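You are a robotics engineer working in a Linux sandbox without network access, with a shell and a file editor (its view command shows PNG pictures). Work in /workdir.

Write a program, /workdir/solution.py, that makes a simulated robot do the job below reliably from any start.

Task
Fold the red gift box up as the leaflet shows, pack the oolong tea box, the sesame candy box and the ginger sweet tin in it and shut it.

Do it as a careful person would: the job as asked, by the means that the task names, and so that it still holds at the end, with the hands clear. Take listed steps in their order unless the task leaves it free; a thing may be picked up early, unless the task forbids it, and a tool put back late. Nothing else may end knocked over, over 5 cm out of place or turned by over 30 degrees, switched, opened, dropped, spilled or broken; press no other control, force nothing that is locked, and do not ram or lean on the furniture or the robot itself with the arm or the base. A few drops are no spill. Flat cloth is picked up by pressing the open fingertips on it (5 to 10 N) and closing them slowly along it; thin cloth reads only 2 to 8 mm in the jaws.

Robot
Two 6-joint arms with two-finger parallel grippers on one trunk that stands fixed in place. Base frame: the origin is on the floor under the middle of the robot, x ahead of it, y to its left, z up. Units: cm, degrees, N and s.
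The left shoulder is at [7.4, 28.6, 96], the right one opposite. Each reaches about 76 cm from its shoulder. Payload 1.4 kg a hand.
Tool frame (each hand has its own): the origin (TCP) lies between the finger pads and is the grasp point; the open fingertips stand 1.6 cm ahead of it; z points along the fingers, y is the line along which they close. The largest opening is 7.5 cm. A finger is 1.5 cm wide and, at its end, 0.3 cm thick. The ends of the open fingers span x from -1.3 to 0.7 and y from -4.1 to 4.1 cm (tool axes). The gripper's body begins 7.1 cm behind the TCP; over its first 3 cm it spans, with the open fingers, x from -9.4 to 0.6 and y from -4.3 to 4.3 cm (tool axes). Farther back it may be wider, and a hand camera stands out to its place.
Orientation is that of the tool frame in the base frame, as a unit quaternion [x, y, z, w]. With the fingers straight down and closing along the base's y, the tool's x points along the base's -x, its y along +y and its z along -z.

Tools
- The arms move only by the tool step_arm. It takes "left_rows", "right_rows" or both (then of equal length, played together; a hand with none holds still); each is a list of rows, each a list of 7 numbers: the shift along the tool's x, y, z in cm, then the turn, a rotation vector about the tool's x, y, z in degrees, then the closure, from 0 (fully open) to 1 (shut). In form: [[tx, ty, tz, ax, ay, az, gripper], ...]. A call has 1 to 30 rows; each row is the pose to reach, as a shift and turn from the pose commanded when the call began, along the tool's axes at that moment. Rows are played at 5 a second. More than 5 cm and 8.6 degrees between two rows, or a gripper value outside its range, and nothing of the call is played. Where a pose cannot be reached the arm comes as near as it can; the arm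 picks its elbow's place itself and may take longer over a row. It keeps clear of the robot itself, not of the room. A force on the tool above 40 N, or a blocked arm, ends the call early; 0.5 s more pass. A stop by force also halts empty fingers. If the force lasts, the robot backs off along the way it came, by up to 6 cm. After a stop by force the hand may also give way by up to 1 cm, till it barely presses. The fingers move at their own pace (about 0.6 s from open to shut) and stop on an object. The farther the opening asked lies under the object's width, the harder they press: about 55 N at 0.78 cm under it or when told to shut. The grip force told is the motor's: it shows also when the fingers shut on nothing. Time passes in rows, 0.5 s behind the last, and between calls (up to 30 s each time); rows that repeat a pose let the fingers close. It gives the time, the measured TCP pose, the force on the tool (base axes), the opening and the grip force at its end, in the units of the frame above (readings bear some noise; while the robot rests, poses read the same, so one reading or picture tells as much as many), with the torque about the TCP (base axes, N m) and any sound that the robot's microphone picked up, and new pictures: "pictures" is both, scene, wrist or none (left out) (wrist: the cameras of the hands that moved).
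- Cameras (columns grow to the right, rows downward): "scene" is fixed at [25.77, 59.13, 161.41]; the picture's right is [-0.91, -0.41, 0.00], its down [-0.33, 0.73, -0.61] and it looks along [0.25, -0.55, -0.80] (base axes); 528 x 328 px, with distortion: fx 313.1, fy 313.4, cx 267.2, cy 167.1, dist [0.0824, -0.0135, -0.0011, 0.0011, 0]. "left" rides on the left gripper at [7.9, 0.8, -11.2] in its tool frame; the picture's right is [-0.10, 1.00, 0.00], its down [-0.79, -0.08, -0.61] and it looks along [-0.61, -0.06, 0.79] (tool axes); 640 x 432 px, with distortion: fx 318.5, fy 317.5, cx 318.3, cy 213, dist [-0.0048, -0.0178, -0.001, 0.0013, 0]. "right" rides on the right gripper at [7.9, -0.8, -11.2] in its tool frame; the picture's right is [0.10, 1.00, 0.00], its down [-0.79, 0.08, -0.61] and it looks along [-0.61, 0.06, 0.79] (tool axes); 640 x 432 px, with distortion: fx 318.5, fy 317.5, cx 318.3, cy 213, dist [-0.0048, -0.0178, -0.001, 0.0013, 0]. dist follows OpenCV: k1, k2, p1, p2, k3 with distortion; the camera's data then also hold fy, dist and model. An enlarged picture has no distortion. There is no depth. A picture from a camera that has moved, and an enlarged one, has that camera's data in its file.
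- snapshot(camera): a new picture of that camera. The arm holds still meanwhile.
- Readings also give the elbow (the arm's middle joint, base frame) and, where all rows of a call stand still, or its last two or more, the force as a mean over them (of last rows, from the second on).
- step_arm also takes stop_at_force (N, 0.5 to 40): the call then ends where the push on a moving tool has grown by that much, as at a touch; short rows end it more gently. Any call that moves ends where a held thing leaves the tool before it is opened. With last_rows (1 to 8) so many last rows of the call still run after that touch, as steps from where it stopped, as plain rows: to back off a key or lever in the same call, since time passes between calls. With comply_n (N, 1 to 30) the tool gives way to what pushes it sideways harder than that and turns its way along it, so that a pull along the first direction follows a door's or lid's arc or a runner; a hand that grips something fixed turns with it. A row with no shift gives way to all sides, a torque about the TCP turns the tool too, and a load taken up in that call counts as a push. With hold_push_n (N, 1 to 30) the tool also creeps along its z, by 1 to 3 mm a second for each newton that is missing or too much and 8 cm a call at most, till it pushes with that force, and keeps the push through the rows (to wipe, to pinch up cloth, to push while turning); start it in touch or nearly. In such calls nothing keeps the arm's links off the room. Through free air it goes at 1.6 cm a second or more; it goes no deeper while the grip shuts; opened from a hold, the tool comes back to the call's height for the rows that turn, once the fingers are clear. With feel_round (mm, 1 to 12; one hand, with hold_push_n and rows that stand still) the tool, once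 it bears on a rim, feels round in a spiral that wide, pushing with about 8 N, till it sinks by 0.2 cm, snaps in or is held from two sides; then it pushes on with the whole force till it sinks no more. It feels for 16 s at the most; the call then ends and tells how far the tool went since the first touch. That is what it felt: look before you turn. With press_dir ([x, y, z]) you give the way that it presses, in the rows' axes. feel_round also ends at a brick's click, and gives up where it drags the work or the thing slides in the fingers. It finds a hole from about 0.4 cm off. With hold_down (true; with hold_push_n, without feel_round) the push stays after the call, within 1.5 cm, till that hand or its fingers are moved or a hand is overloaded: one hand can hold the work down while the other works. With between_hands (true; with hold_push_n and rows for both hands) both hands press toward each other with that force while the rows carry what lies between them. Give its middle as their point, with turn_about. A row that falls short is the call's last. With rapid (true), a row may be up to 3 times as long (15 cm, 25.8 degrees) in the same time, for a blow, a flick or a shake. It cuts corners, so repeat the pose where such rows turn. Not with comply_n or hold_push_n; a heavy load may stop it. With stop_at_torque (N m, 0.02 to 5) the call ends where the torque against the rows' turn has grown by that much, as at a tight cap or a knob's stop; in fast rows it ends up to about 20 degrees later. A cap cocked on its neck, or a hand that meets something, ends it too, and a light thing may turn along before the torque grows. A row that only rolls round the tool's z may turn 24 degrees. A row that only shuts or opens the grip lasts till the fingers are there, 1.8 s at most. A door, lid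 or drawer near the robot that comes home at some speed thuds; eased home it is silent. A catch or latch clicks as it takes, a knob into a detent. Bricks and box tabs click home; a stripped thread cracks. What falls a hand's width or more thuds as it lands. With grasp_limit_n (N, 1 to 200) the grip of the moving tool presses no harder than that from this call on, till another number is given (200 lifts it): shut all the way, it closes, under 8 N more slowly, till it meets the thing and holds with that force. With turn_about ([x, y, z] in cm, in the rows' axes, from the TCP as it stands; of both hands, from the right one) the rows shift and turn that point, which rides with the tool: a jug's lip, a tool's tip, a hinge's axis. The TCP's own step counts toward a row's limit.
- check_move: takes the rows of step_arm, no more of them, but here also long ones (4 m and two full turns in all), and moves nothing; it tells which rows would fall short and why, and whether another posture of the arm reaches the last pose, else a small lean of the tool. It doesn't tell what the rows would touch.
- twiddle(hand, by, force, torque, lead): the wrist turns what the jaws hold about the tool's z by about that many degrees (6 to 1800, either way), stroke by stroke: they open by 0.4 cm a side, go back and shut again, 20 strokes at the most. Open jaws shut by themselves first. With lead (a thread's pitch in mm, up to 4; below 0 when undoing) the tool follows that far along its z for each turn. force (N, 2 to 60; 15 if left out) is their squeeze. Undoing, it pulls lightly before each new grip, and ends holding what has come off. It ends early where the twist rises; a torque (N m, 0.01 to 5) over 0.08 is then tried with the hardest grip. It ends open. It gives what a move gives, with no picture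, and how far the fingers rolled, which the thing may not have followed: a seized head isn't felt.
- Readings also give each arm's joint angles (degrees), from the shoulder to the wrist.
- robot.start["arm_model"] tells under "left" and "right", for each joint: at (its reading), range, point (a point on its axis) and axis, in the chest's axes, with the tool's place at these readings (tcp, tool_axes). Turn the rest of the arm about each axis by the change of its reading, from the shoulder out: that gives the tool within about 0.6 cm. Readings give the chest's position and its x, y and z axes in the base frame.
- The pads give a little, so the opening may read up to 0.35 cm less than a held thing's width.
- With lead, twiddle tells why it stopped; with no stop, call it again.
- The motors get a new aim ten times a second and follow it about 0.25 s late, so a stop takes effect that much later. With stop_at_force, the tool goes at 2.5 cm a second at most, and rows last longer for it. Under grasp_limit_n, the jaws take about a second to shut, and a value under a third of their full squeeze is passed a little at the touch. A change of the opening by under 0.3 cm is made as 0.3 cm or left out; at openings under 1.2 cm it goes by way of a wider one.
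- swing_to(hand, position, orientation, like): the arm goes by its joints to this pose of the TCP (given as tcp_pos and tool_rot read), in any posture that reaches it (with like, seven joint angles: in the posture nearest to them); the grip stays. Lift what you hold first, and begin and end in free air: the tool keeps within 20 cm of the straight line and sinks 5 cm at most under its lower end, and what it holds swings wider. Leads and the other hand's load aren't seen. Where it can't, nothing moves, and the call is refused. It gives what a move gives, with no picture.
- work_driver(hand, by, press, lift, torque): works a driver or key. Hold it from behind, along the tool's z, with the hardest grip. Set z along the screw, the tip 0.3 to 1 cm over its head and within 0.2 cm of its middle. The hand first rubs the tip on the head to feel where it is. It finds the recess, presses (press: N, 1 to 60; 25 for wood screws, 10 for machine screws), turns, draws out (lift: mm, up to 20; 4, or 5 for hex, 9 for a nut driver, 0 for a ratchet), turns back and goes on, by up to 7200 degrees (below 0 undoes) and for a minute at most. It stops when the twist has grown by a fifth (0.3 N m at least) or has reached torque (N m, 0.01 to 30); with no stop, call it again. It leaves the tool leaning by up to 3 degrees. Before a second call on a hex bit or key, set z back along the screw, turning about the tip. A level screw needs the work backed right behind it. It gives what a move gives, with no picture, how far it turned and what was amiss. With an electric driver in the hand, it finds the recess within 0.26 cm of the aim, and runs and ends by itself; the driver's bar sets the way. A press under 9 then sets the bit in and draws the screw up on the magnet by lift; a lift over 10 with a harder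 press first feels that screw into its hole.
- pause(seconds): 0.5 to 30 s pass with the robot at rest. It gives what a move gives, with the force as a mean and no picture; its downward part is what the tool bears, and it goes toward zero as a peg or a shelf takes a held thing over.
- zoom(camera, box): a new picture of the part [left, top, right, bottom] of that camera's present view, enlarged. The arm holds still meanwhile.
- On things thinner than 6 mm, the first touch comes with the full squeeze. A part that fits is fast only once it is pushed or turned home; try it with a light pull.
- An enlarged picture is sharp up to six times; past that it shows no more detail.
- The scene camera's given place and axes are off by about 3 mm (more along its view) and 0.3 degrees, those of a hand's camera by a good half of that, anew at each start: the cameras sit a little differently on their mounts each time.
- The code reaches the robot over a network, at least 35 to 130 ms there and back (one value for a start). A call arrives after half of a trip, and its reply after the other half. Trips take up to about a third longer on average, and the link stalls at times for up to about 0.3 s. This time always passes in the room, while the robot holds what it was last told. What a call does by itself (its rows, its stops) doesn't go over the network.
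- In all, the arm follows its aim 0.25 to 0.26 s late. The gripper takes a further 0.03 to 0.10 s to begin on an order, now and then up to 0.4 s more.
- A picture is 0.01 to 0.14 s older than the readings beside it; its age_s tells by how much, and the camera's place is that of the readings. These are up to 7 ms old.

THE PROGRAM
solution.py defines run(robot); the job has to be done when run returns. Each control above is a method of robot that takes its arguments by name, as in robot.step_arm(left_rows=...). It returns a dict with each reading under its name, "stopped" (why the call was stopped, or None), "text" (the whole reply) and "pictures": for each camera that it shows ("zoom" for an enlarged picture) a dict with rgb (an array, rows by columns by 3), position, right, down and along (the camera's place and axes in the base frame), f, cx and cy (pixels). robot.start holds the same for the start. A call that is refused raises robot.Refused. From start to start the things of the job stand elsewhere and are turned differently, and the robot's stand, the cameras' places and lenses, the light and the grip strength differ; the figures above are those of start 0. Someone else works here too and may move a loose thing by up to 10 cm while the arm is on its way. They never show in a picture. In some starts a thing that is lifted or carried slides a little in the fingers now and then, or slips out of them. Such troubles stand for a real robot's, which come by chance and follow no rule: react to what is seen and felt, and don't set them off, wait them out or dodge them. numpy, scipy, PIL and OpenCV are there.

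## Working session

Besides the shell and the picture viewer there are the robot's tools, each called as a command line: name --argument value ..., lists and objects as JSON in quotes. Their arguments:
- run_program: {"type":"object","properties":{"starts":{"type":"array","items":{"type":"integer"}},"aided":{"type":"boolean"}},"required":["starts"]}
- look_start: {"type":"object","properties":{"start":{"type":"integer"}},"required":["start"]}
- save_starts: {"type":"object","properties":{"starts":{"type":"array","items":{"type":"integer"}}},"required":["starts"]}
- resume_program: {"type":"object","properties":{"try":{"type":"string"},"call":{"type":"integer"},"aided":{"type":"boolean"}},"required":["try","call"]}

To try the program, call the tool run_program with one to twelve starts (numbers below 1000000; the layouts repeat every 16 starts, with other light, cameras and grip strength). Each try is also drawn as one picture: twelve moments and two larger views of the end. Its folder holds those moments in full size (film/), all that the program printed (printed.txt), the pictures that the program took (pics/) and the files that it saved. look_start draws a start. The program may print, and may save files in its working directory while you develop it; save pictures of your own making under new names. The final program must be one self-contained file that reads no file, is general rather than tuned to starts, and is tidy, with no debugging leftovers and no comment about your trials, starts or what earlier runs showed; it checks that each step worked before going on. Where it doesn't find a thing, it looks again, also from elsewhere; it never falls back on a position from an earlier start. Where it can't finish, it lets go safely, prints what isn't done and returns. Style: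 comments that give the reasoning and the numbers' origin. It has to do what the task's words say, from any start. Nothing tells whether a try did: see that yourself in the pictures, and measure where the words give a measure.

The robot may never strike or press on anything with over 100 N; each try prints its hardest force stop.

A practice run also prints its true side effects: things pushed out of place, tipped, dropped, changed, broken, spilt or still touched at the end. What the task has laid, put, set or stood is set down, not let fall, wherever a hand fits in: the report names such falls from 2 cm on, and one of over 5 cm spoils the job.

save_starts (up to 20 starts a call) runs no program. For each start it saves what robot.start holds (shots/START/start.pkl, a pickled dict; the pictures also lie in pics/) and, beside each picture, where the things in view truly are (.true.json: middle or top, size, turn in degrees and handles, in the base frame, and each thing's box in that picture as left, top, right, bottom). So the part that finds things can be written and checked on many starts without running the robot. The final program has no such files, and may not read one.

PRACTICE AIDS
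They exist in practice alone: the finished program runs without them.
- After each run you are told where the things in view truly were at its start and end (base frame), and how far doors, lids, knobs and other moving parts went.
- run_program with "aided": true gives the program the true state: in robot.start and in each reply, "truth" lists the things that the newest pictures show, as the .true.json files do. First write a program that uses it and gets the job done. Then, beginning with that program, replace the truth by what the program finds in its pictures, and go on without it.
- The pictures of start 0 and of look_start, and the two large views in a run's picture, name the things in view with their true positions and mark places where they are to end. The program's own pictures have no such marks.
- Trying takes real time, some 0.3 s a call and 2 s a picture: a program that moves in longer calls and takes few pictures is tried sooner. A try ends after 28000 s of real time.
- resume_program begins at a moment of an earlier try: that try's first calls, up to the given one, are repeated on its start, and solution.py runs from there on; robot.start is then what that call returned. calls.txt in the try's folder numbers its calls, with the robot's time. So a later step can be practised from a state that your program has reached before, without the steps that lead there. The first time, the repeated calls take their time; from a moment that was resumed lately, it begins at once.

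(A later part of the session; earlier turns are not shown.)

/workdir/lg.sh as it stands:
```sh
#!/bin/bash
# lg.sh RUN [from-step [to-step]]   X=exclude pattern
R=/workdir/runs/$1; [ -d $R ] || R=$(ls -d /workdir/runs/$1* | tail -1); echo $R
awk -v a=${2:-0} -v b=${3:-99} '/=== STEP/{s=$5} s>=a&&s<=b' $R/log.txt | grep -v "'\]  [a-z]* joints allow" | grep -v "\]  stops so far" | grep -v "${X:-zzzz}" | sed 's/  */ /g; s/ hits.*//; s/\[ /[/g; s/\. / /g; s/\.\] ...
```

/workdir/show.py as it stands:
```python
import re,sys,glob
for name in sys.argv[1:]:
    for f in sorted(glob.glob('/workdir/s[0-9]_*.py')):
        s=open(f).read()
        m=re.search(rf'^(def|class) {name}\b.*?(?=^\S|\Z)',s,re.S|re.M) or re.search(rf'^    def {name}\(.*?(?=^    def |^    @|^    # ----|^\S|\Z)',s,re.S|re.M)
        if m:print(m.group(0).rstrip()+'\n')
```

```bash
cd /workdir && N=120 W=190 X="zzzz" ./lg.sh 091_start133 4 5 | head -150
```

```text
/workdir/runs/091_start133
439  === STEP 4 end_wall right real 1196
440  go press:1401 l tip [-6 -6.6 3.4] goal [-5.9 -6.1 3.6] F [1.6 -2.2 12 ] w 0.21 g 44
441  go lift_side:1954 r tip [22.1 -2 7.9] goal [20.2 -1.9 7.8] F [-1.9 3 -0.1] w 7.47 g 0
444  see lift_side:1954 [41.9 21.7 -88.9] err [-0 0 0.3] Rfrontear=98(93)
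445  go lift_side:1955 r tip [21.9 -1.9 0.9] goal [21.9 -2 0.8] F [-2.7 3.3 2.2] w 7.44 g 0
447  go lift_side:1958 r tip [20.5 -1.6 0.9] goal [20.8 -2 0.9] F [9.1 -1.1 1.7] w 7.50 g 2
449  go lift_side:1960 r tip [20.2 -1.5 3.3] goal [20.5 -2.1 2.8] F [7 4.2 1.6] w 7.50 g 2
450  go lift_side:1962 r tip [20 -1.5 3.9] goal [20.3 -2.1 3.4] F [5.2 3.4 0.8] w 7.50 g 2
451  go lift_side:1962 r tip [19.8 -1.6 4.2] goal [20.1 -2.2 4 ] F [5.7 4.7 1.9] w 7.50 g 2
452  go lift_side:1962 r tip [19.7 -1.6 4.4] goal [19.8 -2.2 4.5] F [7.6 2.9 1.4] w 7.50 g 2
453  go lift_side:1962 r tip [19.1 -1.7 5.3] goal [19.5 -2.3 5.1] F [6.6 4.1 2.8] w 7.50 g 2
454  go lift_side:1962 r tip [18.8 -1.8 5.8] goal [19.1 -2.3 5.6] F [5.5 3.4 4.1] w 7.50 g 2
455  go lift_side:1962 r tip [18.4 -1.9 6.1] goal [18.7 -2.4 6 ] F [5 3.8 4.7] w 7.50 g 2
456  go lift_side:1962 r tip [18.2 -2 6.4] goal [18.2 -2.4 6.4] F [4.4 6.1 4.3] w 7.50 g 2
457  go lift_side:1962 r tip [17.7 -2.2 6.9] goal [17.7 -2.4 6.7] F [6.3 3 3.1] w 7.50 g 2
458  go lift_side:1962 r tip [16.9 -2.2 7.4] goal [17.2 -2.4 7 ] F [4.1 1.8 3.6] w 7.50 g 2
459  go lift_side:1962 r tip [16.3 -2.2 7.7] goal [16.6 -2.4 7.2] F [4.9 2.2 4.8] w 7.50 g 2
461  go lift_side:1968 r tip [22.3 -2.2 9.2] goal [22.3 -2 9.7] F [-0.1 -0.3 -1.3] w 7.47 g 0
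465  see lift_side:1969 [41.9 22 -89 ] err [0 0.1 0.2] Rfrontear=97(93) Router=-1(-0) Rwalltop=3(3) Rinner=33(32)
466  go stand_back_wall:1981 r tip [18.1 12.9 14 ] goal [16.1 12.9 16.1] F [0 1.3 0.2] w 0.00 g 40
469  see stand_back_wall:1981 [41.9 22 -88.9] err [0 0.1 0.3] Rfrontear=97(93)
470  go stand_back_wall:1982 r tip [14 13.8 12.4] goal [13 13.1 12.2] F [6.4 -6.9 0.4] w 0.00 g 40
471  go stand_back_wall:1983 r tip [14 11.8 12.6] goal [13 11.4 13 ] F [1.7 2.5 2.3] w 0.00 g 40
472  go stand_back_wall:1983 r tip [13.8 11.1 12.9] goal [13 10.7 13.2] F [3.6 2.8 0.5] w 0.00 g 40
473  go stand_back_wall:1983 r tip [13.6 10.3 13.2] goal [13 10.1 13.4] F [4.6 1.2 2.1] w 0.00 g 40
474  go stand_back_wall:1983 r tip [13.5 9.7 13.4] goal [13 9.4 13.6] F [3.3 3.5 1.5] w 0.00 g 40
475  go stand_back_wall:1985 r tip [17.8 12.5 14.9] goal [18 12.3 15.1] F [-1.4 2.4 0.3] w 0.00 g 40
479  see stand_back_wall:1986 [42.2 22.3 -87 ] err [0 0.1 0.2] back=89(89) lid=-18(~-16) Rfrontear=97(93)
480  go raise_side:2016 r tip [25.6 -2 3.7] goal [24.4 -1.8 4.2] F [0.9 -1.6 1.9] w 0.00 g 40
483  see raise_side:2016 [42.2 22.3 -87.1] err [0 0 0.1] Rfrontear=97(93)
484  go raise_side:2017 r tip [24.3 -1.8 2.9] goal [24.3 -2 2.6] F [0.2 -0.8 1 ] w 0.00 g 40
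485  go raise_side:2017 r tip [22.8 -2.1 1.8] goal [22.6 -2 1.9] F [0.7 -0.4 1.7] w 0.00 g 40
486  go raise_side:2018 r tip [20.8 -2 3.1] goal [21.2 -2 2.8] F [1.4 1.1 0.2] w 0.00 g 41
487  go raise_side:2018 r tip [20.1 -1.8 3.2] goal [20.5 -2 2.8] F [0.9 1.8 -1.4] w 0.00 g 40
488  go raise_side:2018 r tip [19.6 -1.9 2.9] goal [19.8 -2 2.6] F [1 0.4 -0.7] w 0.00 g 40
489  go raise_side:2018 r tip [19.1 -1.9 2.6] goal [19.2 -2 2.3] F [1.6 0.4 0 ] w 0.00 g 40
490  go raise_side:2018 r tip [18.6 -2 3.3] goal [18.8 -2 3.4] F [1.8 0.1 -1.5] w 0.00 g 40
491  go raise_side:2018 r tip [18.2 -2.1 4.3] goal [18.3 -2 4.6] F [1.4 1.6 -1.3] w 0.00 g 40
492  go raise_side:2018 r tip [17.8 -2.2 5.2] goal [17.6 -2 5.6] F [-0.9 2.5 -2.7] w 0.00 g 41
493  go raise_side:2018 r tip [17 -2.2 6.2] goal [16.7 -2 6.6] F [2.5 -0.3 -0.3] w 0.00 g 40
494  go raise_side:2018 r tip [16 -2.2 7 ] goal [15.8 -2 7.4] F [1.2 -0.8 -0.4] w 0.00 g 40
495  go raise_side:2018 r tip [14.8 -2.2 7.8] goal [14.7 -2 8.1] F [2.7 0.4 -2.2] w 0.00 g 40
496  go raise_side:2018 r tip [13.8 -2.2 8.2] goal [13.6 -2 8.6] F [3.8 -1.5 0.4] w 0.00 g 40
500  see raise_side:2020 [42.2 22.2 -87.2] err [0 0 0] Rfrontear=97(93) Router=61(61) Rwalltop=8(8) Rinner=41(41)
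501  go raise_side:2024 r tip [15 -1.3 8.2] goal [15.9 -1 7.3] F [1.4 -2.7 1.2] w 6.39 g 0
502  go raise_side:2025 r tip [14.8 -1.4 8.1] goal [15.3 -1 7.5] F [1.9 -0.9 0.4] w 6.66 g 0
503  go raise_side:2025 r tip [13.8 -1.3 8 ] goal [13.9 -1 7.8] F [3.5 -2 2 ] w 7.08 g 0
504  go raise_side:2025 r tip [12.5 -1.2 7.8] goal [12.5 -1 7.9] F [0.9 -2.1 2 ] w 7.38 g 0
505  go raise_side:2025 r tip [11.4 -1 7.4] goal [11 -0.9 7.6] F [3 -2.1 2 ] w 7.38 g 0
506  go roll_side:2072 r tip [10.7 -1 7 ] goal [10.1 -0.9 7.6] F [3.6 -4.8 4.1] w 6.00 g 0
507  go roll_side:2072 r tip [10.4 -0.5 6.7] goal [9.7 -0.7 7.2] F [2.8 -2.6 4.1] w 5.73 g 1
508  go roll_side:2072 r tip [9.8 -0.1 6.6] goal [9.3 -0.6 6.8] F [2 -1.3 2.8] w 5.13 g 0
509  go roll_side:2072 r tip [9.8 -0.1 6 ] goal [8.8 -0.5 6.4] F [2.1 -1 3.6] w 4.44 g 1
510  go roll_side:2072 r tip [9.4 -0.2 5.5] goal [8.8 -0.3 5.8] F [3.6 -2.4 2.2] w 4.44 g 0
511  go stand:1406 l tip [-6 -6.4 3.5] goal [-5.6 -6.1 3.6] F [-0.7 0.7 2.8] w 0.24 g 44
512  go stand:1406 l tip [-5.8 -6.2 3.4] goal [-5.6 -5.9 3.6] F [0.3 -3 2.2] w 0.24 g 44
513  go press:1401 l tip [-5.9 -6.1 3.3] goal [-5.6 -5.9 3.6] F [-4.3 0.7 13 ] w 0.24 g 44
514  go roll_side:2072 r tip [9.3 -0.1 5.2] goal [8.9 -0.2 5.2] F [2.8 -1.5 0.6] w 4.14 g 0
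515  go roll_side:2072 r tip [9 0.1 5 ] goal [9.1 -0 4.6] F [5.4 -3.5 2.8] w 3.75 g 1
516  go close_hem:2090 r tip [9 0.5 4.8] goal [8.9 0.8 3.6] F [8.9 -5.5 5 ] w 3.21 g 3
517  go close_hem:2090 r tip [9.1 0.8 4.8] goal [8.9 0.8 3.6] F [5.2 -5.4 6.2] w 3.21 g 3
518  go close_hem:2090 r tip [9.6 1.3 4.5] goal [9.5 1.4 3.2] F [3.8 -4.4 9.1] w 2.13 g 9
519  ! close_hem:2090 ['r'] stopped in row 2 (right hand): the held thing left the tool; the commanded pose is now the measured one stopped in row 2 (right hand): the held thing left the too
520  go close_hem:2090 r tip [9.7 1.3 4.5] goal [9.5 1.4 3.2] F [-1.3 0.9 1.5] w 2.10 g 7
521  go close_hem:2094 r tip [10 1.3 4.4] goal [9.9 1.4 3.1] F [3.3 -4.6 6.1] w 1.50 g 20
522  go close_hem:2097 r tip [10 1.3 4.3] goal [9.9 1.4 2.9] F [3.9 -3.7 8.1] w 1.53 g 6
523  go close_hem:2094 r tip [10.3 1.5 4.5] goal [9.9 1.4 3.1] F [-0.9 -0.3 2.5] w 0.90 g 29
524  go close_hem:2097 r tip [10.2 1.3 4.1] goal [9.9 1.4 2.9] F [2.3 -2.8 7.2] w 1.02 g 5
525  go click_side:2114 r tip [10.2 1.5 1.7] goal [9.9 1.4 1.8] F [2.8 -1.7 7.8] w 1.02 g 4
526  go click_side:2114 r tip [10.3 1.4 1.4] goal [9.9 1.4 1.8] F [1.5 -2.5 14.3] w 0.87 g 29
527  go click_side:2114 r tip [10.3 1.2 1.2] goal [9.9 1.4 1.8] F [1.5 -1.3 18.5] w 0.87 g 30
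528  go click_side:2114 r tip [10.4 1 0.9] goal [9.9 1.4 1.8] F [1.5 -1.8 24.5] w 0.87 g 30
529  go click_side:2114 r tip [10.7 0.8 0.3] goal [9.9 1.4 1.8] F [1.5 -2.7 28.1] w 0.87 g 31
530  go click_side:2114 r tip [10.7 0.6 0.1] goal [9.9 1.4 1.8] F [-1.3 -0.2 29.3] w 0.87 g 30
531  go click_side:2114 r tip [10.7 0.6 -0 ] goal [9.9 1.4 1.8] F [-1 0 33.4] w 0.87 g 30
532  go click_side:2114 r tip [10.7 0.5 -0.2] goal [9.9 1.4 1.8] F [1.7 -1.2 35.6] w 0.87 g 31
533  ! click_side:2114 ['r'] stopped in row 5 (right hand): the force on the tool passed its limit at 40 N (the readings are from after the stop); the commanded pose is now the measured one 
534  go click_side:2114 r tip [10.3 1.4 1.7] goal [9.9 1.4 1.8] F [4.8 -2.9 3.9] w 0.87 g 31
535  go click_side:2123 r tip [10.3 1.5 1.8] goal [10 1.4 2.7] F [1.7 -1.2 2.8] w 0.87 g 31
536  go end_wall:2174 r tip [10.4 1.5 1.8] goal [10.3 1.2 2.2] F [-1.9 0.6 2.6] w 0.87 g 31
537  go end_wall:2174 r tip [9.4 1.4 1.9] goal [10.3 1.2 2.2] F [-1.6 1.6 3.6] w 7.44 g 0
538  go end_wall:2174 r tip [10.6 -3.2 7.2] goal [10.1 -2.8 9.3] F [-3.6 2.5 -1 ] w 7.44 g 0
542  see end_wall:2175 [42 21.7 -90.6] err [0.1 0 0.6] Rfrontear=97(89) Router=60(60) Rwalltop=13(38) Rinner=103(79)
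543  go regrasp_side:2056 r tip [13.5 -0.9 8.7] goal [11.1 -1.2 11.5] F [-0.2 -0.5 0.1] w 5.85 g 0
546  see regrasp_side:2056 [42 21.6 -90.6] err [0 0 0.6] Rfrontear=97(89) Router=59(52) Rwalltop=13(37) Rinner=103(80)
547  go regrasp_side:2057 r tip [13.2 -0.9 6.3] goal [13.2 -0.6 7.1] F [-0 0.5 1.3] w 5.85 g 0
548  go regrasp_side:2057 r tip [12.5 -0.7 6.6] goal [12.1 -0.7 6.1] F [5.6 -3.2 9.6] w 3.54 g 7
549  go regrasp_side:2057 r tip [12 -0.6 6.8] goal [11 -0.6 6.1] F [7.9 -6.2 11.9] w 3.45 g 3
550  go regrasp_side:2057 r tip [10.3 -0.1 6.8] goal [9.8 -0.4 6 ] F [10.1 -7.6 14.1] w 3.42 g 2
551  go regrasp_side:2057 r tip [10 -0 7] goal [8.7 -0.3 5.7] F [12 -7.9 18.4] w 3.15 g 7
552  go roll_side:2072 r tip [9.7 0.3 6.8] goal [9.1 -0 4.6] F [10.6 -9.1 21.1] w 3.75 g 0
553  go end_wall:2174 r tip [9.7 0.3 7.2] goal [9.7 -0 7.2] F [2.4 -1.4 4.6] w 3.78 g 2
554  go end_wall:2174 r tip [9.8 0.2 7.2] goal [9.7 -0 7.2] F [1.3 -0.5 3 ] w 7.47 g 0
555  go end_wall:2174 r tip [9.9 -4.5 11.9] goal [9.6 -4.3 14.1] F [0.2 -0.1 -0.6] w 7.50 g 0
559  see end_wall:2175 [42.4 22.2 -88.2] err [0 0.1 0 ] Rfrontear=97(93) Router=52(52) Rwalltop=14(34) Rinner=100(80)
560  go regrasp_side:2056 r tip [14.8 -1.4 8.1] goal [12.4 -1.3 11.5] F [-1.8 0.8 -0.4] w 4.80 g 0
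563  see regrasp_side:2056 [42.4 22.2 -88.1] err [0.1 0.1 0.1] Rfrontear=97(93) Rwalltop=14(34) Rinner=101(80)
564  go regrasp_side:2057 r tip [14.2 -1.2 6 ] goal [14.2 -0.8 7.1] F [0 0.6 1.9] w 5.58 g 0
565  go regrasp_side:2057 r tip [13.6 -1.6 6.1] goal [13.1 -0.9 5.8] F [7.7 -7.6 11.2] w 3.45 g 1
566  go regrasp_side:2057 r tip [13.2 -1.1 6.3] goal [12.1 -0.8 6.2] F [11.9 -8.3 13.2] w 3.39 g 0
567  go regrasp_side:2057 r tip [12.4 0.2 6.5] goal [10.9 -0.6 6.3] F [11.1 -8.7 13.9] w 3.36 g 0
568  go regrasp_side:2057 r tip [12.2 0.1 6.7] goal [9.8 -0.4 6.1] F [14.8 -9.6 16.2] w 3.33 g 0
569  go regrasp_side:2057 r tip [10.8 0.7 7 ] goal [8.7 -0.3 5.8] F [13.5 -6.3 17.3] w 3.12 g 0
570  go roll_side:2072 r tip [9.8 0.9 6.9] goal [8.9 -0.2 5.2] F [12.9 -6.1 20.9] w 4.05 g 0
571  go roll_side:2072 r tip [8.2 1.8 7.3] goal [9.1 -0 4.6] F [7.6 -0.7 17.4] w 3.81 g 3
572  go end_wall:2174 r tip [6.8 2 7.7] goal [8.2 1.5 7.6] F [-3.6 1.5 2.7] w 3.75 g 0
573  ! end_wall:2174 ['r'] right hand out of reach, approached as far as the arm can: row 1 (row 1: the arm can't take that pose from this posture; short by 0.0 cm and 5.0 degrees)
574  go end_wall:2174 r tip [8 1.8 7.3] goal [8.2 1.5 7.6] F [-0.2 0.7 2.4] w 7.47 g 0
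575  go end_wall:2174 r tip [8.7 -3.4 12.1] goal [8.4 -3 14.3] F [-2.1 1.8 -0.8] w 7.44 g 0
579  see end_wall:2175 [43.6 23.5 -85.9] err [0 0.1 0.3] Rfrontear=97(88) Router=47(46) Rwalltop=13(40) Rinner=106(80)
580  go regrasp_side:2056 r tip [15.2 -1.5 7.5] goal [13 -1.2 11.1] F [-1 0.8 -1.5] w 4.65 g 0
583  see regrasp_side:2056 [43.6 23.4 -85.9] err [0 0.1 0.3] Rfrontear=97(88) Rwalltop=13(40) Rinner=107(80)
584  go regrasp_side:2057 r tip [14.6 -1.2 5.9] goal [14.8 -0.9 6.7] F [0.2 0.5 1.5] w 5.55 g 0
585  go regrasp_side:2057 r tip [13.8 -1.6 5.9] goal [13.1 -0.9 5.8] F [8.3 -6.7 11.4] w 3.51 g 2
586  go regrasp_side:2057 r tip [13.5 -1.1 6.2] goal [12.1 -0.7 6 ] F [12.9 -10.7 15.5] w 3.42 g 0
587  go regrasp_side:2057 r tip [12.6 0.1 6.4] goal [11 -0.5 6 ] F [11 -8.1 14.3] w 3.42 g 0
588  go regrasp_side:2057 r tip [12.2 0 6.7] goal [9.9 -0.4 5.9] F [12.7 -10.1 18.1] w 3.03 g 0
589  go regrasp_side:2057 r tip [9.3 0.9 7.1] goal [8.8 -0.2 5.6] F [10.7 -7 14 ] w 3.12 g 1
590  go roll_side:2072 r tip [8.6 1.1 7 ] goal [9.1 -0 4.6] F [12 -8.8 17.6] w 3.72 g 0
591  go end_wall:2174 r tip [8.8 1.3 7.4] goal [8.6 0.8 7.4] F [-0.7 0.8 4.4] w 3.72 g 0
```

```bash
cd /workdir && N=130 W=170 X="zzzz" ./lg.sh 091_start134 4 5 | sed -n 12,110p; python3 show.py roll_side close_hem click_side regrasp_side end_wall raise_side
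```

```text
380  go lift_side:1962 r tip [19.5 -2.1 4.8] goal [19.5 -2.3 5 ] F [6.4 3.8 2.4] w 7.50 g 1
381  go lift_side:1962 r tip [19.2 -2.1 5.4] goal [19.1 -2.3 5.5] F [6.5 4.7 3 ] w 7.50 g 1
382  go lift_side:1962 r tip [18.8 -2.2 5.9] goal [18.7 -2.4 5.9] F [5 4.7 2.2] w 7.50 g 1
383  go lift_side:1962 r tip [18.3 -2.3 6.6] goal [18.2 -2.4 6.3] F [4.4 5.3 3.3] w 7.50 g 2
384  go lift_side:1962 r tip [18 -2.3 6.8] goal [17.7 -2.4 6.6] F [9.1 -2.2 4.1] w 7.50 g 2
385  go lift_side:1962 r tip [17.4 -2.2 7.3] goal [17.2 -2.4 6.9] F [3.6 3.6 2.6] w 7.50 g 1
386  go lift_side:1962 r tip [16.6 -2.3 7.8] goal [16.6 -2.4 7.1] F [5.3 -1.1 3.2] w 7.50 g 1
388  go lift_side:1968 r tip [22.3 -2.2 9 ] goal [22.3 -2 9.7] F [1.8 -2.1 -1.6] w 7.47 g 0
392  see lift_side:1969 [42.8 22.3 -88.1] err [0.1 -0.1 -0.1] Router=-1(0) Rwalltop=3(-0) Rinner=27(30)
393  go stand_back_wall:1981 r tip [18 13.3 14.7] goal [19.2 13.4 14.2] F [4.1 -6.7 -1.6] w 0.00 g 39
396  see stand_back_wall:1981 [42.8 22.3 -88.1] err [0.1 -0.1 -0.1]
397  go stand_back_wall:1982 r tip [13.8 13.7 12.5] goal [13 13.4 12.2] F [5.6 -7.8 -0.8] w 0.00 g 40
398  go stand_back_wall:1983 r tip [13.9 11.9 12.7] goal [13 11.7 13 ] F [1.3 3.2 1.5] w 0.00 g 39
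399  go stand_back_wall:1983 r tip [13.9 10.5 12.9] goal [13 10.5 13.4] F [4.3 0.7 1.9] w 0.00 g 39
400  go stand_back_wall:1983 r tip [13.7 9.4 13.2] goal [13 9.4 13.7] F [2.3 3.9 1.6] w 0.00 g 39
401  go stand_back_wall:1983 r tip [13.6 8.8 13.4] goal [13 8.7 13.9] F [0.7 5.8 -0.3] w 0.00 g 40
402  go stand_back_wall:1985 r tip [17.8 12 15.3] goal [18 11.7 15.5] F [-1.7 4.9 -0.3] w 0.00 g 39
406  see stand_back_wall:1986 [42.9 22.5 -86.9] err [0.1 -0 0.1] back=86(86) lid=-12(~-13)
407  go raise_side:2016 r tip [26.1 -2 2.7] goal [27 -1.7 2.6] F [1.1 -2.8 1.3] w 0.00 g 39
410  see raise_side:2016 [42.9 22.5 -87 ] err [0.1 -0.1 0 ]
411  go raise_side:2017 r tip [24.5 -1.9 2.1] goal [24.5 -2 1.9] F [0.8 -0 0.8] w 0.00 g 39
412  go raise_side:2017 r tip [22.9 -2.2 1.2] goal [22.8 -2 1.4] F [0.4 -2.1 0.9] w 0.00 g 40
413  go raise_side:2018 r tip [21.3 -2.1 2.6] goal [21.5 -2 2.5] F [0.2 2.5 -1.7] w 0.00 g 40
414  go raise_side:2018 r tip [20.3 -1.9 3 ] goal [20.6 -2 2.6] F [1.6 -1.9 -0.2] w 0.00 g 39
415  go raise_side:2018 r tip [19.4 -1.7 3 ] goal [19.9 -2 2.5] F [0.7 1.3 -0.7] w 0.00 g 40
416  go raise_side:2018 r tip [19 -1.7 2.7] goal [19.2 -2 2.2] F [0.8 1.2 0 ] w 0.00 g 39
417  go raise_side:2018 r tip [18.7 -1.8 3.4] goal [18.9 -2 3.4] F [1.3 3.6 -2.8] w 0.00 g 39
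418  go raise_side:2018 r tip [18.4 -1.9 4.2] goal [18.3 -2 4.5] F [1.4 0.6 -3.2] w 0.00 g 39
419  go raise_side:2018 r tip [17.9 -2 5.2] goal [17.7 -2 5.6] F [0.2 1.8 -2.4] w 0.00 g 39
420  go raise_side:2018 r tip [17.2 -2.1 6 ] goal [16.8 -2 6.6] F [1.8 1.3 -1.3] w 0.00 g 39
421  go raise_side:2018 r tip [16.1 -2.1 7.1] goal [15.9 -2 7.4] F [1.6 2.2 -0.6] w 0.00 g 39
422  go raise_side:2018 r tip [15 -2.5 7.7] goal [14.8 -2 8.1] F [2.2 -1.6 -1.2] w 0.00 g 40
423  go raise_side:2018 r tip [13.8 -2.5 8.2] goal [13.6 -2 8.6] F [2.6 -0.6 -0.9] w 0.00 g 40
427  see raise_side:2020 [42.9 22.5 -87.2] err [0 -0.1 -0.2] Router=60(61) Rwalltop=8(5) Rinner=36(37)
428  go raise_side:2024 r tip [15.2 -1.1 8.4] goal [16 -1.1 7.3] F [-0.1 0.5 0.6] w 6.18 g 0
429  go raise_side:2025 r tip [15.1 -1.2 8.2] goal [15.4 -1 7.6] F [2.8 -1.1 0.9] w 6.48 g 0
430  go raise_side:2025 r tip [14 -1.2 8.2] goal [14 -1 7.9] F [1.8 -2 2.2] w 6.87 g 0
431  go raise_side:2025 r tip [12.6 -1.1 8.1] goal [12.6 -0.9 8 ] F [2.2 -0.7 2.7] w 7.26 g 0
432  go raise_side:2025 r tip [11.3 -1.1 7.6] goal [11.2 -1 7.8] F [3.4 -4.2 4.4] w 7.26 g 0
433  go roll_side:2072 r tip [10.6 -1.2 7 ] goal [10.1 -0.9 7.6] F [2.6 -2.1 4.4] w 6.00 g 0
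434  go roll_side:2072 r tip [10.1 -0.7 6.7] goal [9.7 -0.7 7.2] F [0.8 -0.4 2.7] w 5.70 g 1
435  go roll_side:2072 r tip [10.2 -0.6 6.2] goal [9.3 -0.6 6.8] F [2.6 -2.8 4.2] w 5.13 g 1
436  go roll_side:2072 r tip [9.7 -0.5 5.8] goal [8.8 -0.5 6.4] F [2 -3.2 2.2] w 4.41 g 0
437  go roll_side:2072 r tip [9.4 -0.3 5.5] goal [8.8 -0.3 5.8] F [2.9 -2.8 1.8] w 4.41 g 0
438  go stand:1406 l tip [-5.6 -6.8 3.7] goal [-5.4 -6.9 3.6] F [-2.3 -0.4 6.8] w 0.21 g 56
439  go stand:1406 l tip [-5.6 -6.5 3.7] goal [-5.4 -6.6 3.6] F [-0.3 -3.4 5.8] w 0.21 g 56
440  go press:1401 l tip [-5.7 -6.5 3.6] goal [-5.4 -6.6 3.6] F [-3.4 -1.5 14.4] w 0.21 g 57
441  go roll_side:2072 r tip [9.2 -0.1 5.4] goal [8.9 -0.2 5.2] F [3.2 -1.8 1.7] w 4.14 g 1
442  go roll_side:2072 r tip [9.1 0.3 5 ] goal [9.1 -0 4.6] F [-0.9 0.4 1.4] w 3.63 g 1
443  go close_hem:2090 r tip [9 0.4 4.8] goal [8.9 0.8 3.6] F [6.8 -6.3 2.9] w 3.18 g 2
444  go close_hem:2090 r tip [8.9 0.8 4.8] goal [8.9 0.8 3.6] F [3.8 -4.3 5.3] w 3.21 g 3
445  go close_hem:2090 r tip [9.3 1.4 4.5] goal [9.5 1.4 3.2] F [2.7 -5.6 7.4] w 2.16 g 6
446  go close_hem:2090 r tip [9.3 1.5 4.3] goal [9.5 1.4 3.2] F [9 -7.9 9.2] w 2.19 g 6
447  go close_hem:2094 r tip [9.7 1.6 4.4] goal [9.9 1.4 3.1] F [4.5 -4.1 5.3] w 1.65 g 20
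448  go close_hem:2097 r tip [9.7 1.6 4.3] goal [9.9 1.4 2.9] F [1.1 -2.2 6.2] w 1.65 g 5
449  go close_hem:2094 r tip [9.9 1.6 4.4] goal [9.9 1.4 3.1] F [3.7 -2.4 -0.1] w 0.96 g 29
450  go close_hem:2097 r tip [10 1.5 4.3] goal [9.9 1.4 2.9] F [2.1 -3.4 6.6] w 1.05 g 5
451  go close_hem:2094 r tip [10 1.6 4.4] goal [9.9 1.4 3.1] F [-0.2 -1.2 0.7] w 0.81 g 43
452  go close_hem:2097 r tip [10.1 1.5 4.2] goal [9.9 1.4 2.9] F [2.7 -3.7 7.2] w 0.81 g 43
453  go close_hem:2094 r tip [9.9 1.5 4.4] goal [9.9 1.4 3.1] F [3.8 -3.3 -0.7] w 0.81 g 44
454  go close_hem:2097 r tip [10.1 1.5 4.2] goal [9.9 1.4 2.9] F [2.6 -3.2 7 ] w 0.81 g 43
455  go close_hem:2094 r tip [9.9 1.5 4.4] goal [9.9 1.4 3.1] F [3.6 -2.8 -0.1] w 0.81 g 43
456  go close_hem:2097 r tip [10.1 1.5 4.2] goal [9.9 1.4 2.9] F [4.7 -4.4 8 ] w 0.81 g 43
457  go close_hem:2094 r tip [10 1.6 4.3] goal [9.9 1.4 3.1] F [3.2 -4.4 0.5] w 0.81 g 44
458  go close_hem:2097 r tip [10.1 1.5 4.2] goal [9.9 1.4 2.9] F [4 -3.1 7.3] w 0.81 g 43
459  go close_hem:2094 r tip [10 1.6 4.3] goal [9.9 1.4 3.1] F [2.5 -3.3 -0.5] w 0.81 g 44
460  go close_hem:2097 r tip [10.1 1.5 4.2] goal [9.9 1.4 2.9] F [3.6 -2.5 6.3] w 0.81 g 43
461  go close_hem:2094 r tip [10 1.5 4.4] goal [9.9 1.4 3.1] F [2.4 -2.4 -0.1] w 0.81 g 43
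462  go close_hem:2097 r tip [10.1 1.5 4.2] goal [9.9 1.4 2.9] F [3.4 -4.9 6.9] w 0.81 g 44
463  go close_hem:2094 r tip [10 1.6 4.4] goal [9.9 1.4 3.1] F [0.8 -1.2 -0.1] w 0.81 g 43
464  go close_hem:2097 r tip [10.1 1.5 4.2] goal [9.9 1.4 2.9] F [5.5 -4.5 5.6] w 0.81 g 43
465  go close_hem:2094 r tip [10 1.6 4.4] goal [9.9 1.4 3.1] F [0.3 -0.2 -0.4] w 0.81 g 43
466  go close_hem:2097 r tip [10.1 1.5 4.2] goal [9.9 1.4 2.9] F [2.9 -2.7 6.2] w 0.81 g 43
467  go close_hem:2094 r tip [10 1.6 4.4] goal [9.9 1.4 3.1] F [0.8 -0.4 -1.5] w 0.81 g 44
468  go close_hem:2097 r tip [10.1 1.5 4.2] goal [9.9 1.4 2.9] F [3.2 -2.8 6.6] w 0.81 g 43
469  go close_hem:2094 r tip [10 1.6 4.4] goal [9.9 1.4 3.1] F [3.5 -3.7 -0.4] w 0.81 g 43
470  go close_hem:2097 r tip [10.1 1.5 4.2] goal [9.9 1.4 2.9] F [1.4 -1 7.1] w 0.81 g 43
471  go close_hem:2094 r tip [10 1.6 4.3] goal [9.9 1.4 3.1] F [3.9 -4 -0.3] w 0.81 g 44
472  go close_hem:2097 r tip [10 1.5 4.2] goal [9.9 1.4 2.9] F [2.9 -3.1 7.4] w 0.81 g 43
473  go close_hem:2094 r tip [10 1.6 4.4] goal [9.9 1.4 3.1] F [2 -2.4 0.1] w 0.81 g 43
474  go close_hem:2097 r tip [10 1.5 4.2] goal [9.9 1.4 2.9] F [4.4 -3.1 6.8] w 0.81 g 43
475  go close_hem:2094 r tip [10 1.5 4.4] goal [9.9 1.4 3.1] F [2.9 -2.6 0.8] w 0.81 g 43
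476  go close_hem:2097 r tip [10.1 1.5 4.2] goal [9.9 1.4 2.9] F [4.5 -4.3 7.5] w 0.81 g 44
477  go close_hem:2094 r tip [10 1.6 4.4] goal [9.9 1.4 3.1] F [3.3 -2.9 -0.6] w 0.81 g 43
478  go close_hem:2097 r tip [10 1.5 4.2] goal [9.9 1.4 2.9] F [2.2 -2 7.2] w 0.81 g 43
479  go close_hem:2094 r tip [10 1.6 4.3] goal [9.9 1.4 3.1] F [4.4 -2.4 -1.3] w 0.81 g 43
480  go close_hem:2097 r tip [10.1 1.5 4.2] goal [9.9 1.4 2.9] F [2.6 -2 7.1] w 0.81 g 43
481  go close_hem:2094 r tip [10.1 1.7 4.4] goal [9.9 1.4 3.1] F [3.7 -4.4 -0.1] w 0.81 g 43
482  go close_hem:2097 r tip [10.1 1.5 4.2] goal [9.9 1.4 2.9] F [1 -1.7 6.4] w 0.81 g 43
483  go click_side:2114 r tip [10.1 1.5 4 ] goal [9.9 1.4 1.8] F [3 -3.3 14.8] w 0.81 g 44
484  go click_side:2114 r tip [10.2 1.4 3.9] goal [9.9 1.4 1.8] F [2.8 -5 20.4] w 0.81 g 43
485  ! click_side:2114 ['r'] stopped in row 6 (right hand): the force on the tool passed its limit at 42 N (the readings are from after the stop); the commanded pose is n
486  go click_side:2114 r tip [10.1 1.5 1.8] goal [9.9 1.4 1.8] F [-1.9 2 0 ] w 0.93 g 4
487  go click_side:2123 r tip [10.2 1.4 1.9] goal [10 1.4 2.7] F [-2.3 1.5 -0.2] w 0.90 g 4
488  go end_wall:2174 r tip [10.1 1.3 1.9] goal [10.2 1.1 2.3] F [-2.5 1.8 -0.6] w 0.90 g 4
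489  go end_wall:2174 r tip [10 1.2 1.9] goal [10.2 1.1 2.3] F [-1.8 1.1 0 ] w 7.47 g 1
490  go end_wall:2174 r tip [10.2 -2.9 8.7] goal [10.1 -2.9 9.4] F [-3.5 2.1 -0.1] w 7.47 g 0
494  see end_wall:2175 [42.9 22.1 -89.5] err [0 -0.1 -0.5] Rfrontear=97(89) Router=52(52) Rwalltop=14(34) Rinner=100(81)
495  go regrasp_side:2056 r tip [14.6 -1 10.1] goal [15.6 -0.7 9.5] F [-1 -0.1 1.2] w 4.83 g 0
def roll_side(b, hand, radius):
    """Roll the inner wall over the ears into the box; the second finger keeps the outer wall up."""
    hinges = side_hinges(hand)
    bent = raise_side(b, hand, radius) if b.angle(*hinges) < 125 else regrasp_side(b, hand)
    if not bent:
        return False
    for a in np.arange(138, bent + 4, -11)[::-1]:
        if a > 120 and b.grip.angle < 90:
            b.grip.stand()
        b.track(hand, on_side(b, hand, 90, a, ramp(a, (80, 3), (138, 4.3)), ramp(a, (110, 5), (138, 3)),
                              gap=ramp(a, (75, 2.2), (105, .4))), speed=.7, turn=4, grasp_limit_n=40)
    # The camera sees little of a wall between the fingers, but a wall that has caught on the
    # ears holds the fingertips up and apart.
    b.box.angles.update(zip(hinges, (89, 13, 122)))
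    return b.tip(hand)[2] < 5.8 and b.width(hand) < 5.3

def close_hem(b, hand):
    """Squeeze the doubled wall till it is three cards thick: only then are the tabs over the slots."""
    for width, y, z in ((3.3, .8, 3.6), (2.1, 1.4, 3.2)):
        b.track(hand, *[on_hem(b, hand, 10.6 - width / 2, y, z, width)] * 2, speed=.7, grasp_limit_n=40)
    b.relax(hand)
    heard, shut = '', 0
    for squeeze in (25, 35, *[45] * 3, *[60] * 13) * (b.width(hand) < 4):
        heard += b.move(hand, *[on_hem(b, hand, 9.9, 1.4, 3.1, 0, -4 * (squeeze > 30))] * 7, grasp_limit_n=squeeze)
        shut = b.width(hand) < .93
        # Tabs that scrape the floor have to lift the inner wall, which the pads let it do only when loose.
        heard += b.move(hand, *[on_hem(b, hand, 9.9, 1.4, 2.9, 0, 3)] * 4, speed=.5, grasp_limit_n=2)
        if shut and b.now[hand + '_gripper_force'] < 8:
            break
    return shut, heard

def click_side(b, hand):
    """Close the doubled wall and press it down till its tabs click into the floor.

    Rubbing to and fro along the wall keeps the pads' friction from carrying the push. The last
    push is one that the robot's own limit of 40 N ends.
    """
    shut, heard = close_hem(b, hand)
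    for press in (8, 14, 20, 25, 29, 33, 36, 39, 42, 48) * shut:
        seated = 'click' in heard and press > 20     # one more push after the click takes the top down flat
        rub = (0, 0, 0) if press < 20 else (0, .6, .6, -.6, -.6, .6, .6, -.6, -.6, 0)
        try:
            heard += b.move(hand, *[on_hem(b, hand, 9.9, 1.4 + y, 1.8, 0, min(press, 33) if seated else press)
                                    for y in rub], speed=.7, grasp_limit_n=2 + press % 2)
        except Bumped as stop:
            heard += str(stop)
            break
        if seated:
            break
    unloaded = on_hem(b, hand, 10, 1.4, 2.7, 0)
    unloaded.closure = None     # a hand that lets go while it presses would fall on the wall
    b.move(hand, unloaded, unloaded, speed=1)
    if 'click' not in heard:
        return False
    b.move(hand, *[on_hem(b, hand, 9.5, 1.4, 3, 4)] * 3, grasp_limit_n=40)
    b.move(hand, on_hem(b, hand, 9.5, -3.5, 12, 4))
    return True

def regrasp_side(b, hand):
    """A wall that has sprung back from a failed try is taken between the fingers from above."""
    hinges = side_hinges(hand)
    outer, bend = b.angle(hinges[0]), b.angle(*hinges[1:])
    b.approach(hand, lambda: on_side(b, hand, outer, bend, 3.5, back=4, gap=2))
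    b.track(hand, on_side(b, hand, outer, bend, 3.5, back=1, gap=2),
            *[on_side(b, hand, a, max(176 - a, bend + 8), 3.5, 2, gap=-.3)
              for a in np.arange(90, min(outer - 5, 89), -10)[::-1]], speed=1, grasp_limit_n=40)
    return min(130, max(86, bend + 8))

def end_wall(b, hand):
    hinges = side_hinges(hand)
    if hand == 'right':
        b.grip.press(85)
    for push, radius in ((9, 2.5), (10, 2), (11, 2.5), (9, 2), (10, 2.5)):
        if b.angle(*hinges) < 15:
            attempt(b, hand, lift_side, hand, push)
        if b.angle(*hinges) < 15:
            continue
        if b.angle(hinges[0]) < 20 and b.angle(*hinges[1:]) > 48:
            attempt(b, hand, hoist_side, hand)
        if hand == 'right' and b.angle('back wall') < 87.5 and b.angle(*hinges) < 125:
            attempt(b, hand, stand_back_wall, hand)
        if attempt(b, hand, roll_side, hand, radius) and attempt(b, hand, click_side, hand):
            b.box.angles.update(dict.fromkeys(hinges + [hand + ' front ear', hand + ' back ear', 'back wall'], 90.))
            b.park(hand)
            return
        outer, top, inner = (b.angle(name) for name in hinges)
        b.back_off(hand)
        b.see(hand, guess=dict(zip(hinges, ((.6 * max(outer - 10, 0), 25), (top, 15), (.65 * inner, 25)))))
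    raise Stuck(f'the tabs of the {hand} wall do not click in')

def raise_side(b, hand, radius):
    """Raise the outer wall by a push on the inner wall; gives the bend between the two, or 0.

    Only close to the inner crease does the push have so much more leverage about the outer crease
    that this one gives first. Half way up the jaws open, to end astride the wall.
    """
    hinges = side_hinges(hand)
    outer, bend = b.angle(hinges[0]), b.angle(*hinges[1:])
    bent, half = np.clip(bend + 28, 62, 85), max(55, outer + 7)

    def side(*how, **more):
        return on_side(b, hand, *how, **more)

    far, off = ramp(outer + bend, (90, 8.5), (130, 4.3)), ramp(outer + bend, (40, 1.5), (130, 3))
    b.approach(hand, lambda: side(outer, bend, far, back=off))
    b.track(hand, side(outer, bend, (far + 5) / 2, back=1.4), side(outer, bend, 5, back=1), speed=1.5)
    b.track(hand, *[side(*how) for how in np.linspace((outer, bend, 5, 1), (outer, bent, radius, 3), 5)[1:]],
            *[side(a, bent, radius, 4) for a in np.arange(half, outer + 4, -8)[::-1]], speed=1.5)
    b.see(hand, guess=dict(zip(hinges, ((half - 3, 25), (9, 5), (bent - 12, 20)))))
    if b.angle(hinges[0]) < half - 22:
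        return 0
    bent = np.clip(b.angle(*hinges[1:]) + 15, 45, bent)
    b.move(hand, *[side(half, bent, 2.9, 4, gap=gap) for gap in np.arange(-1, 5)], speed=.5)
    b.track(hand, *[side(a, bent, 2.9, 4, gap=4) for a in np.arange(90, half, -10)[::-1]], speed=1.5)
    return bent
```

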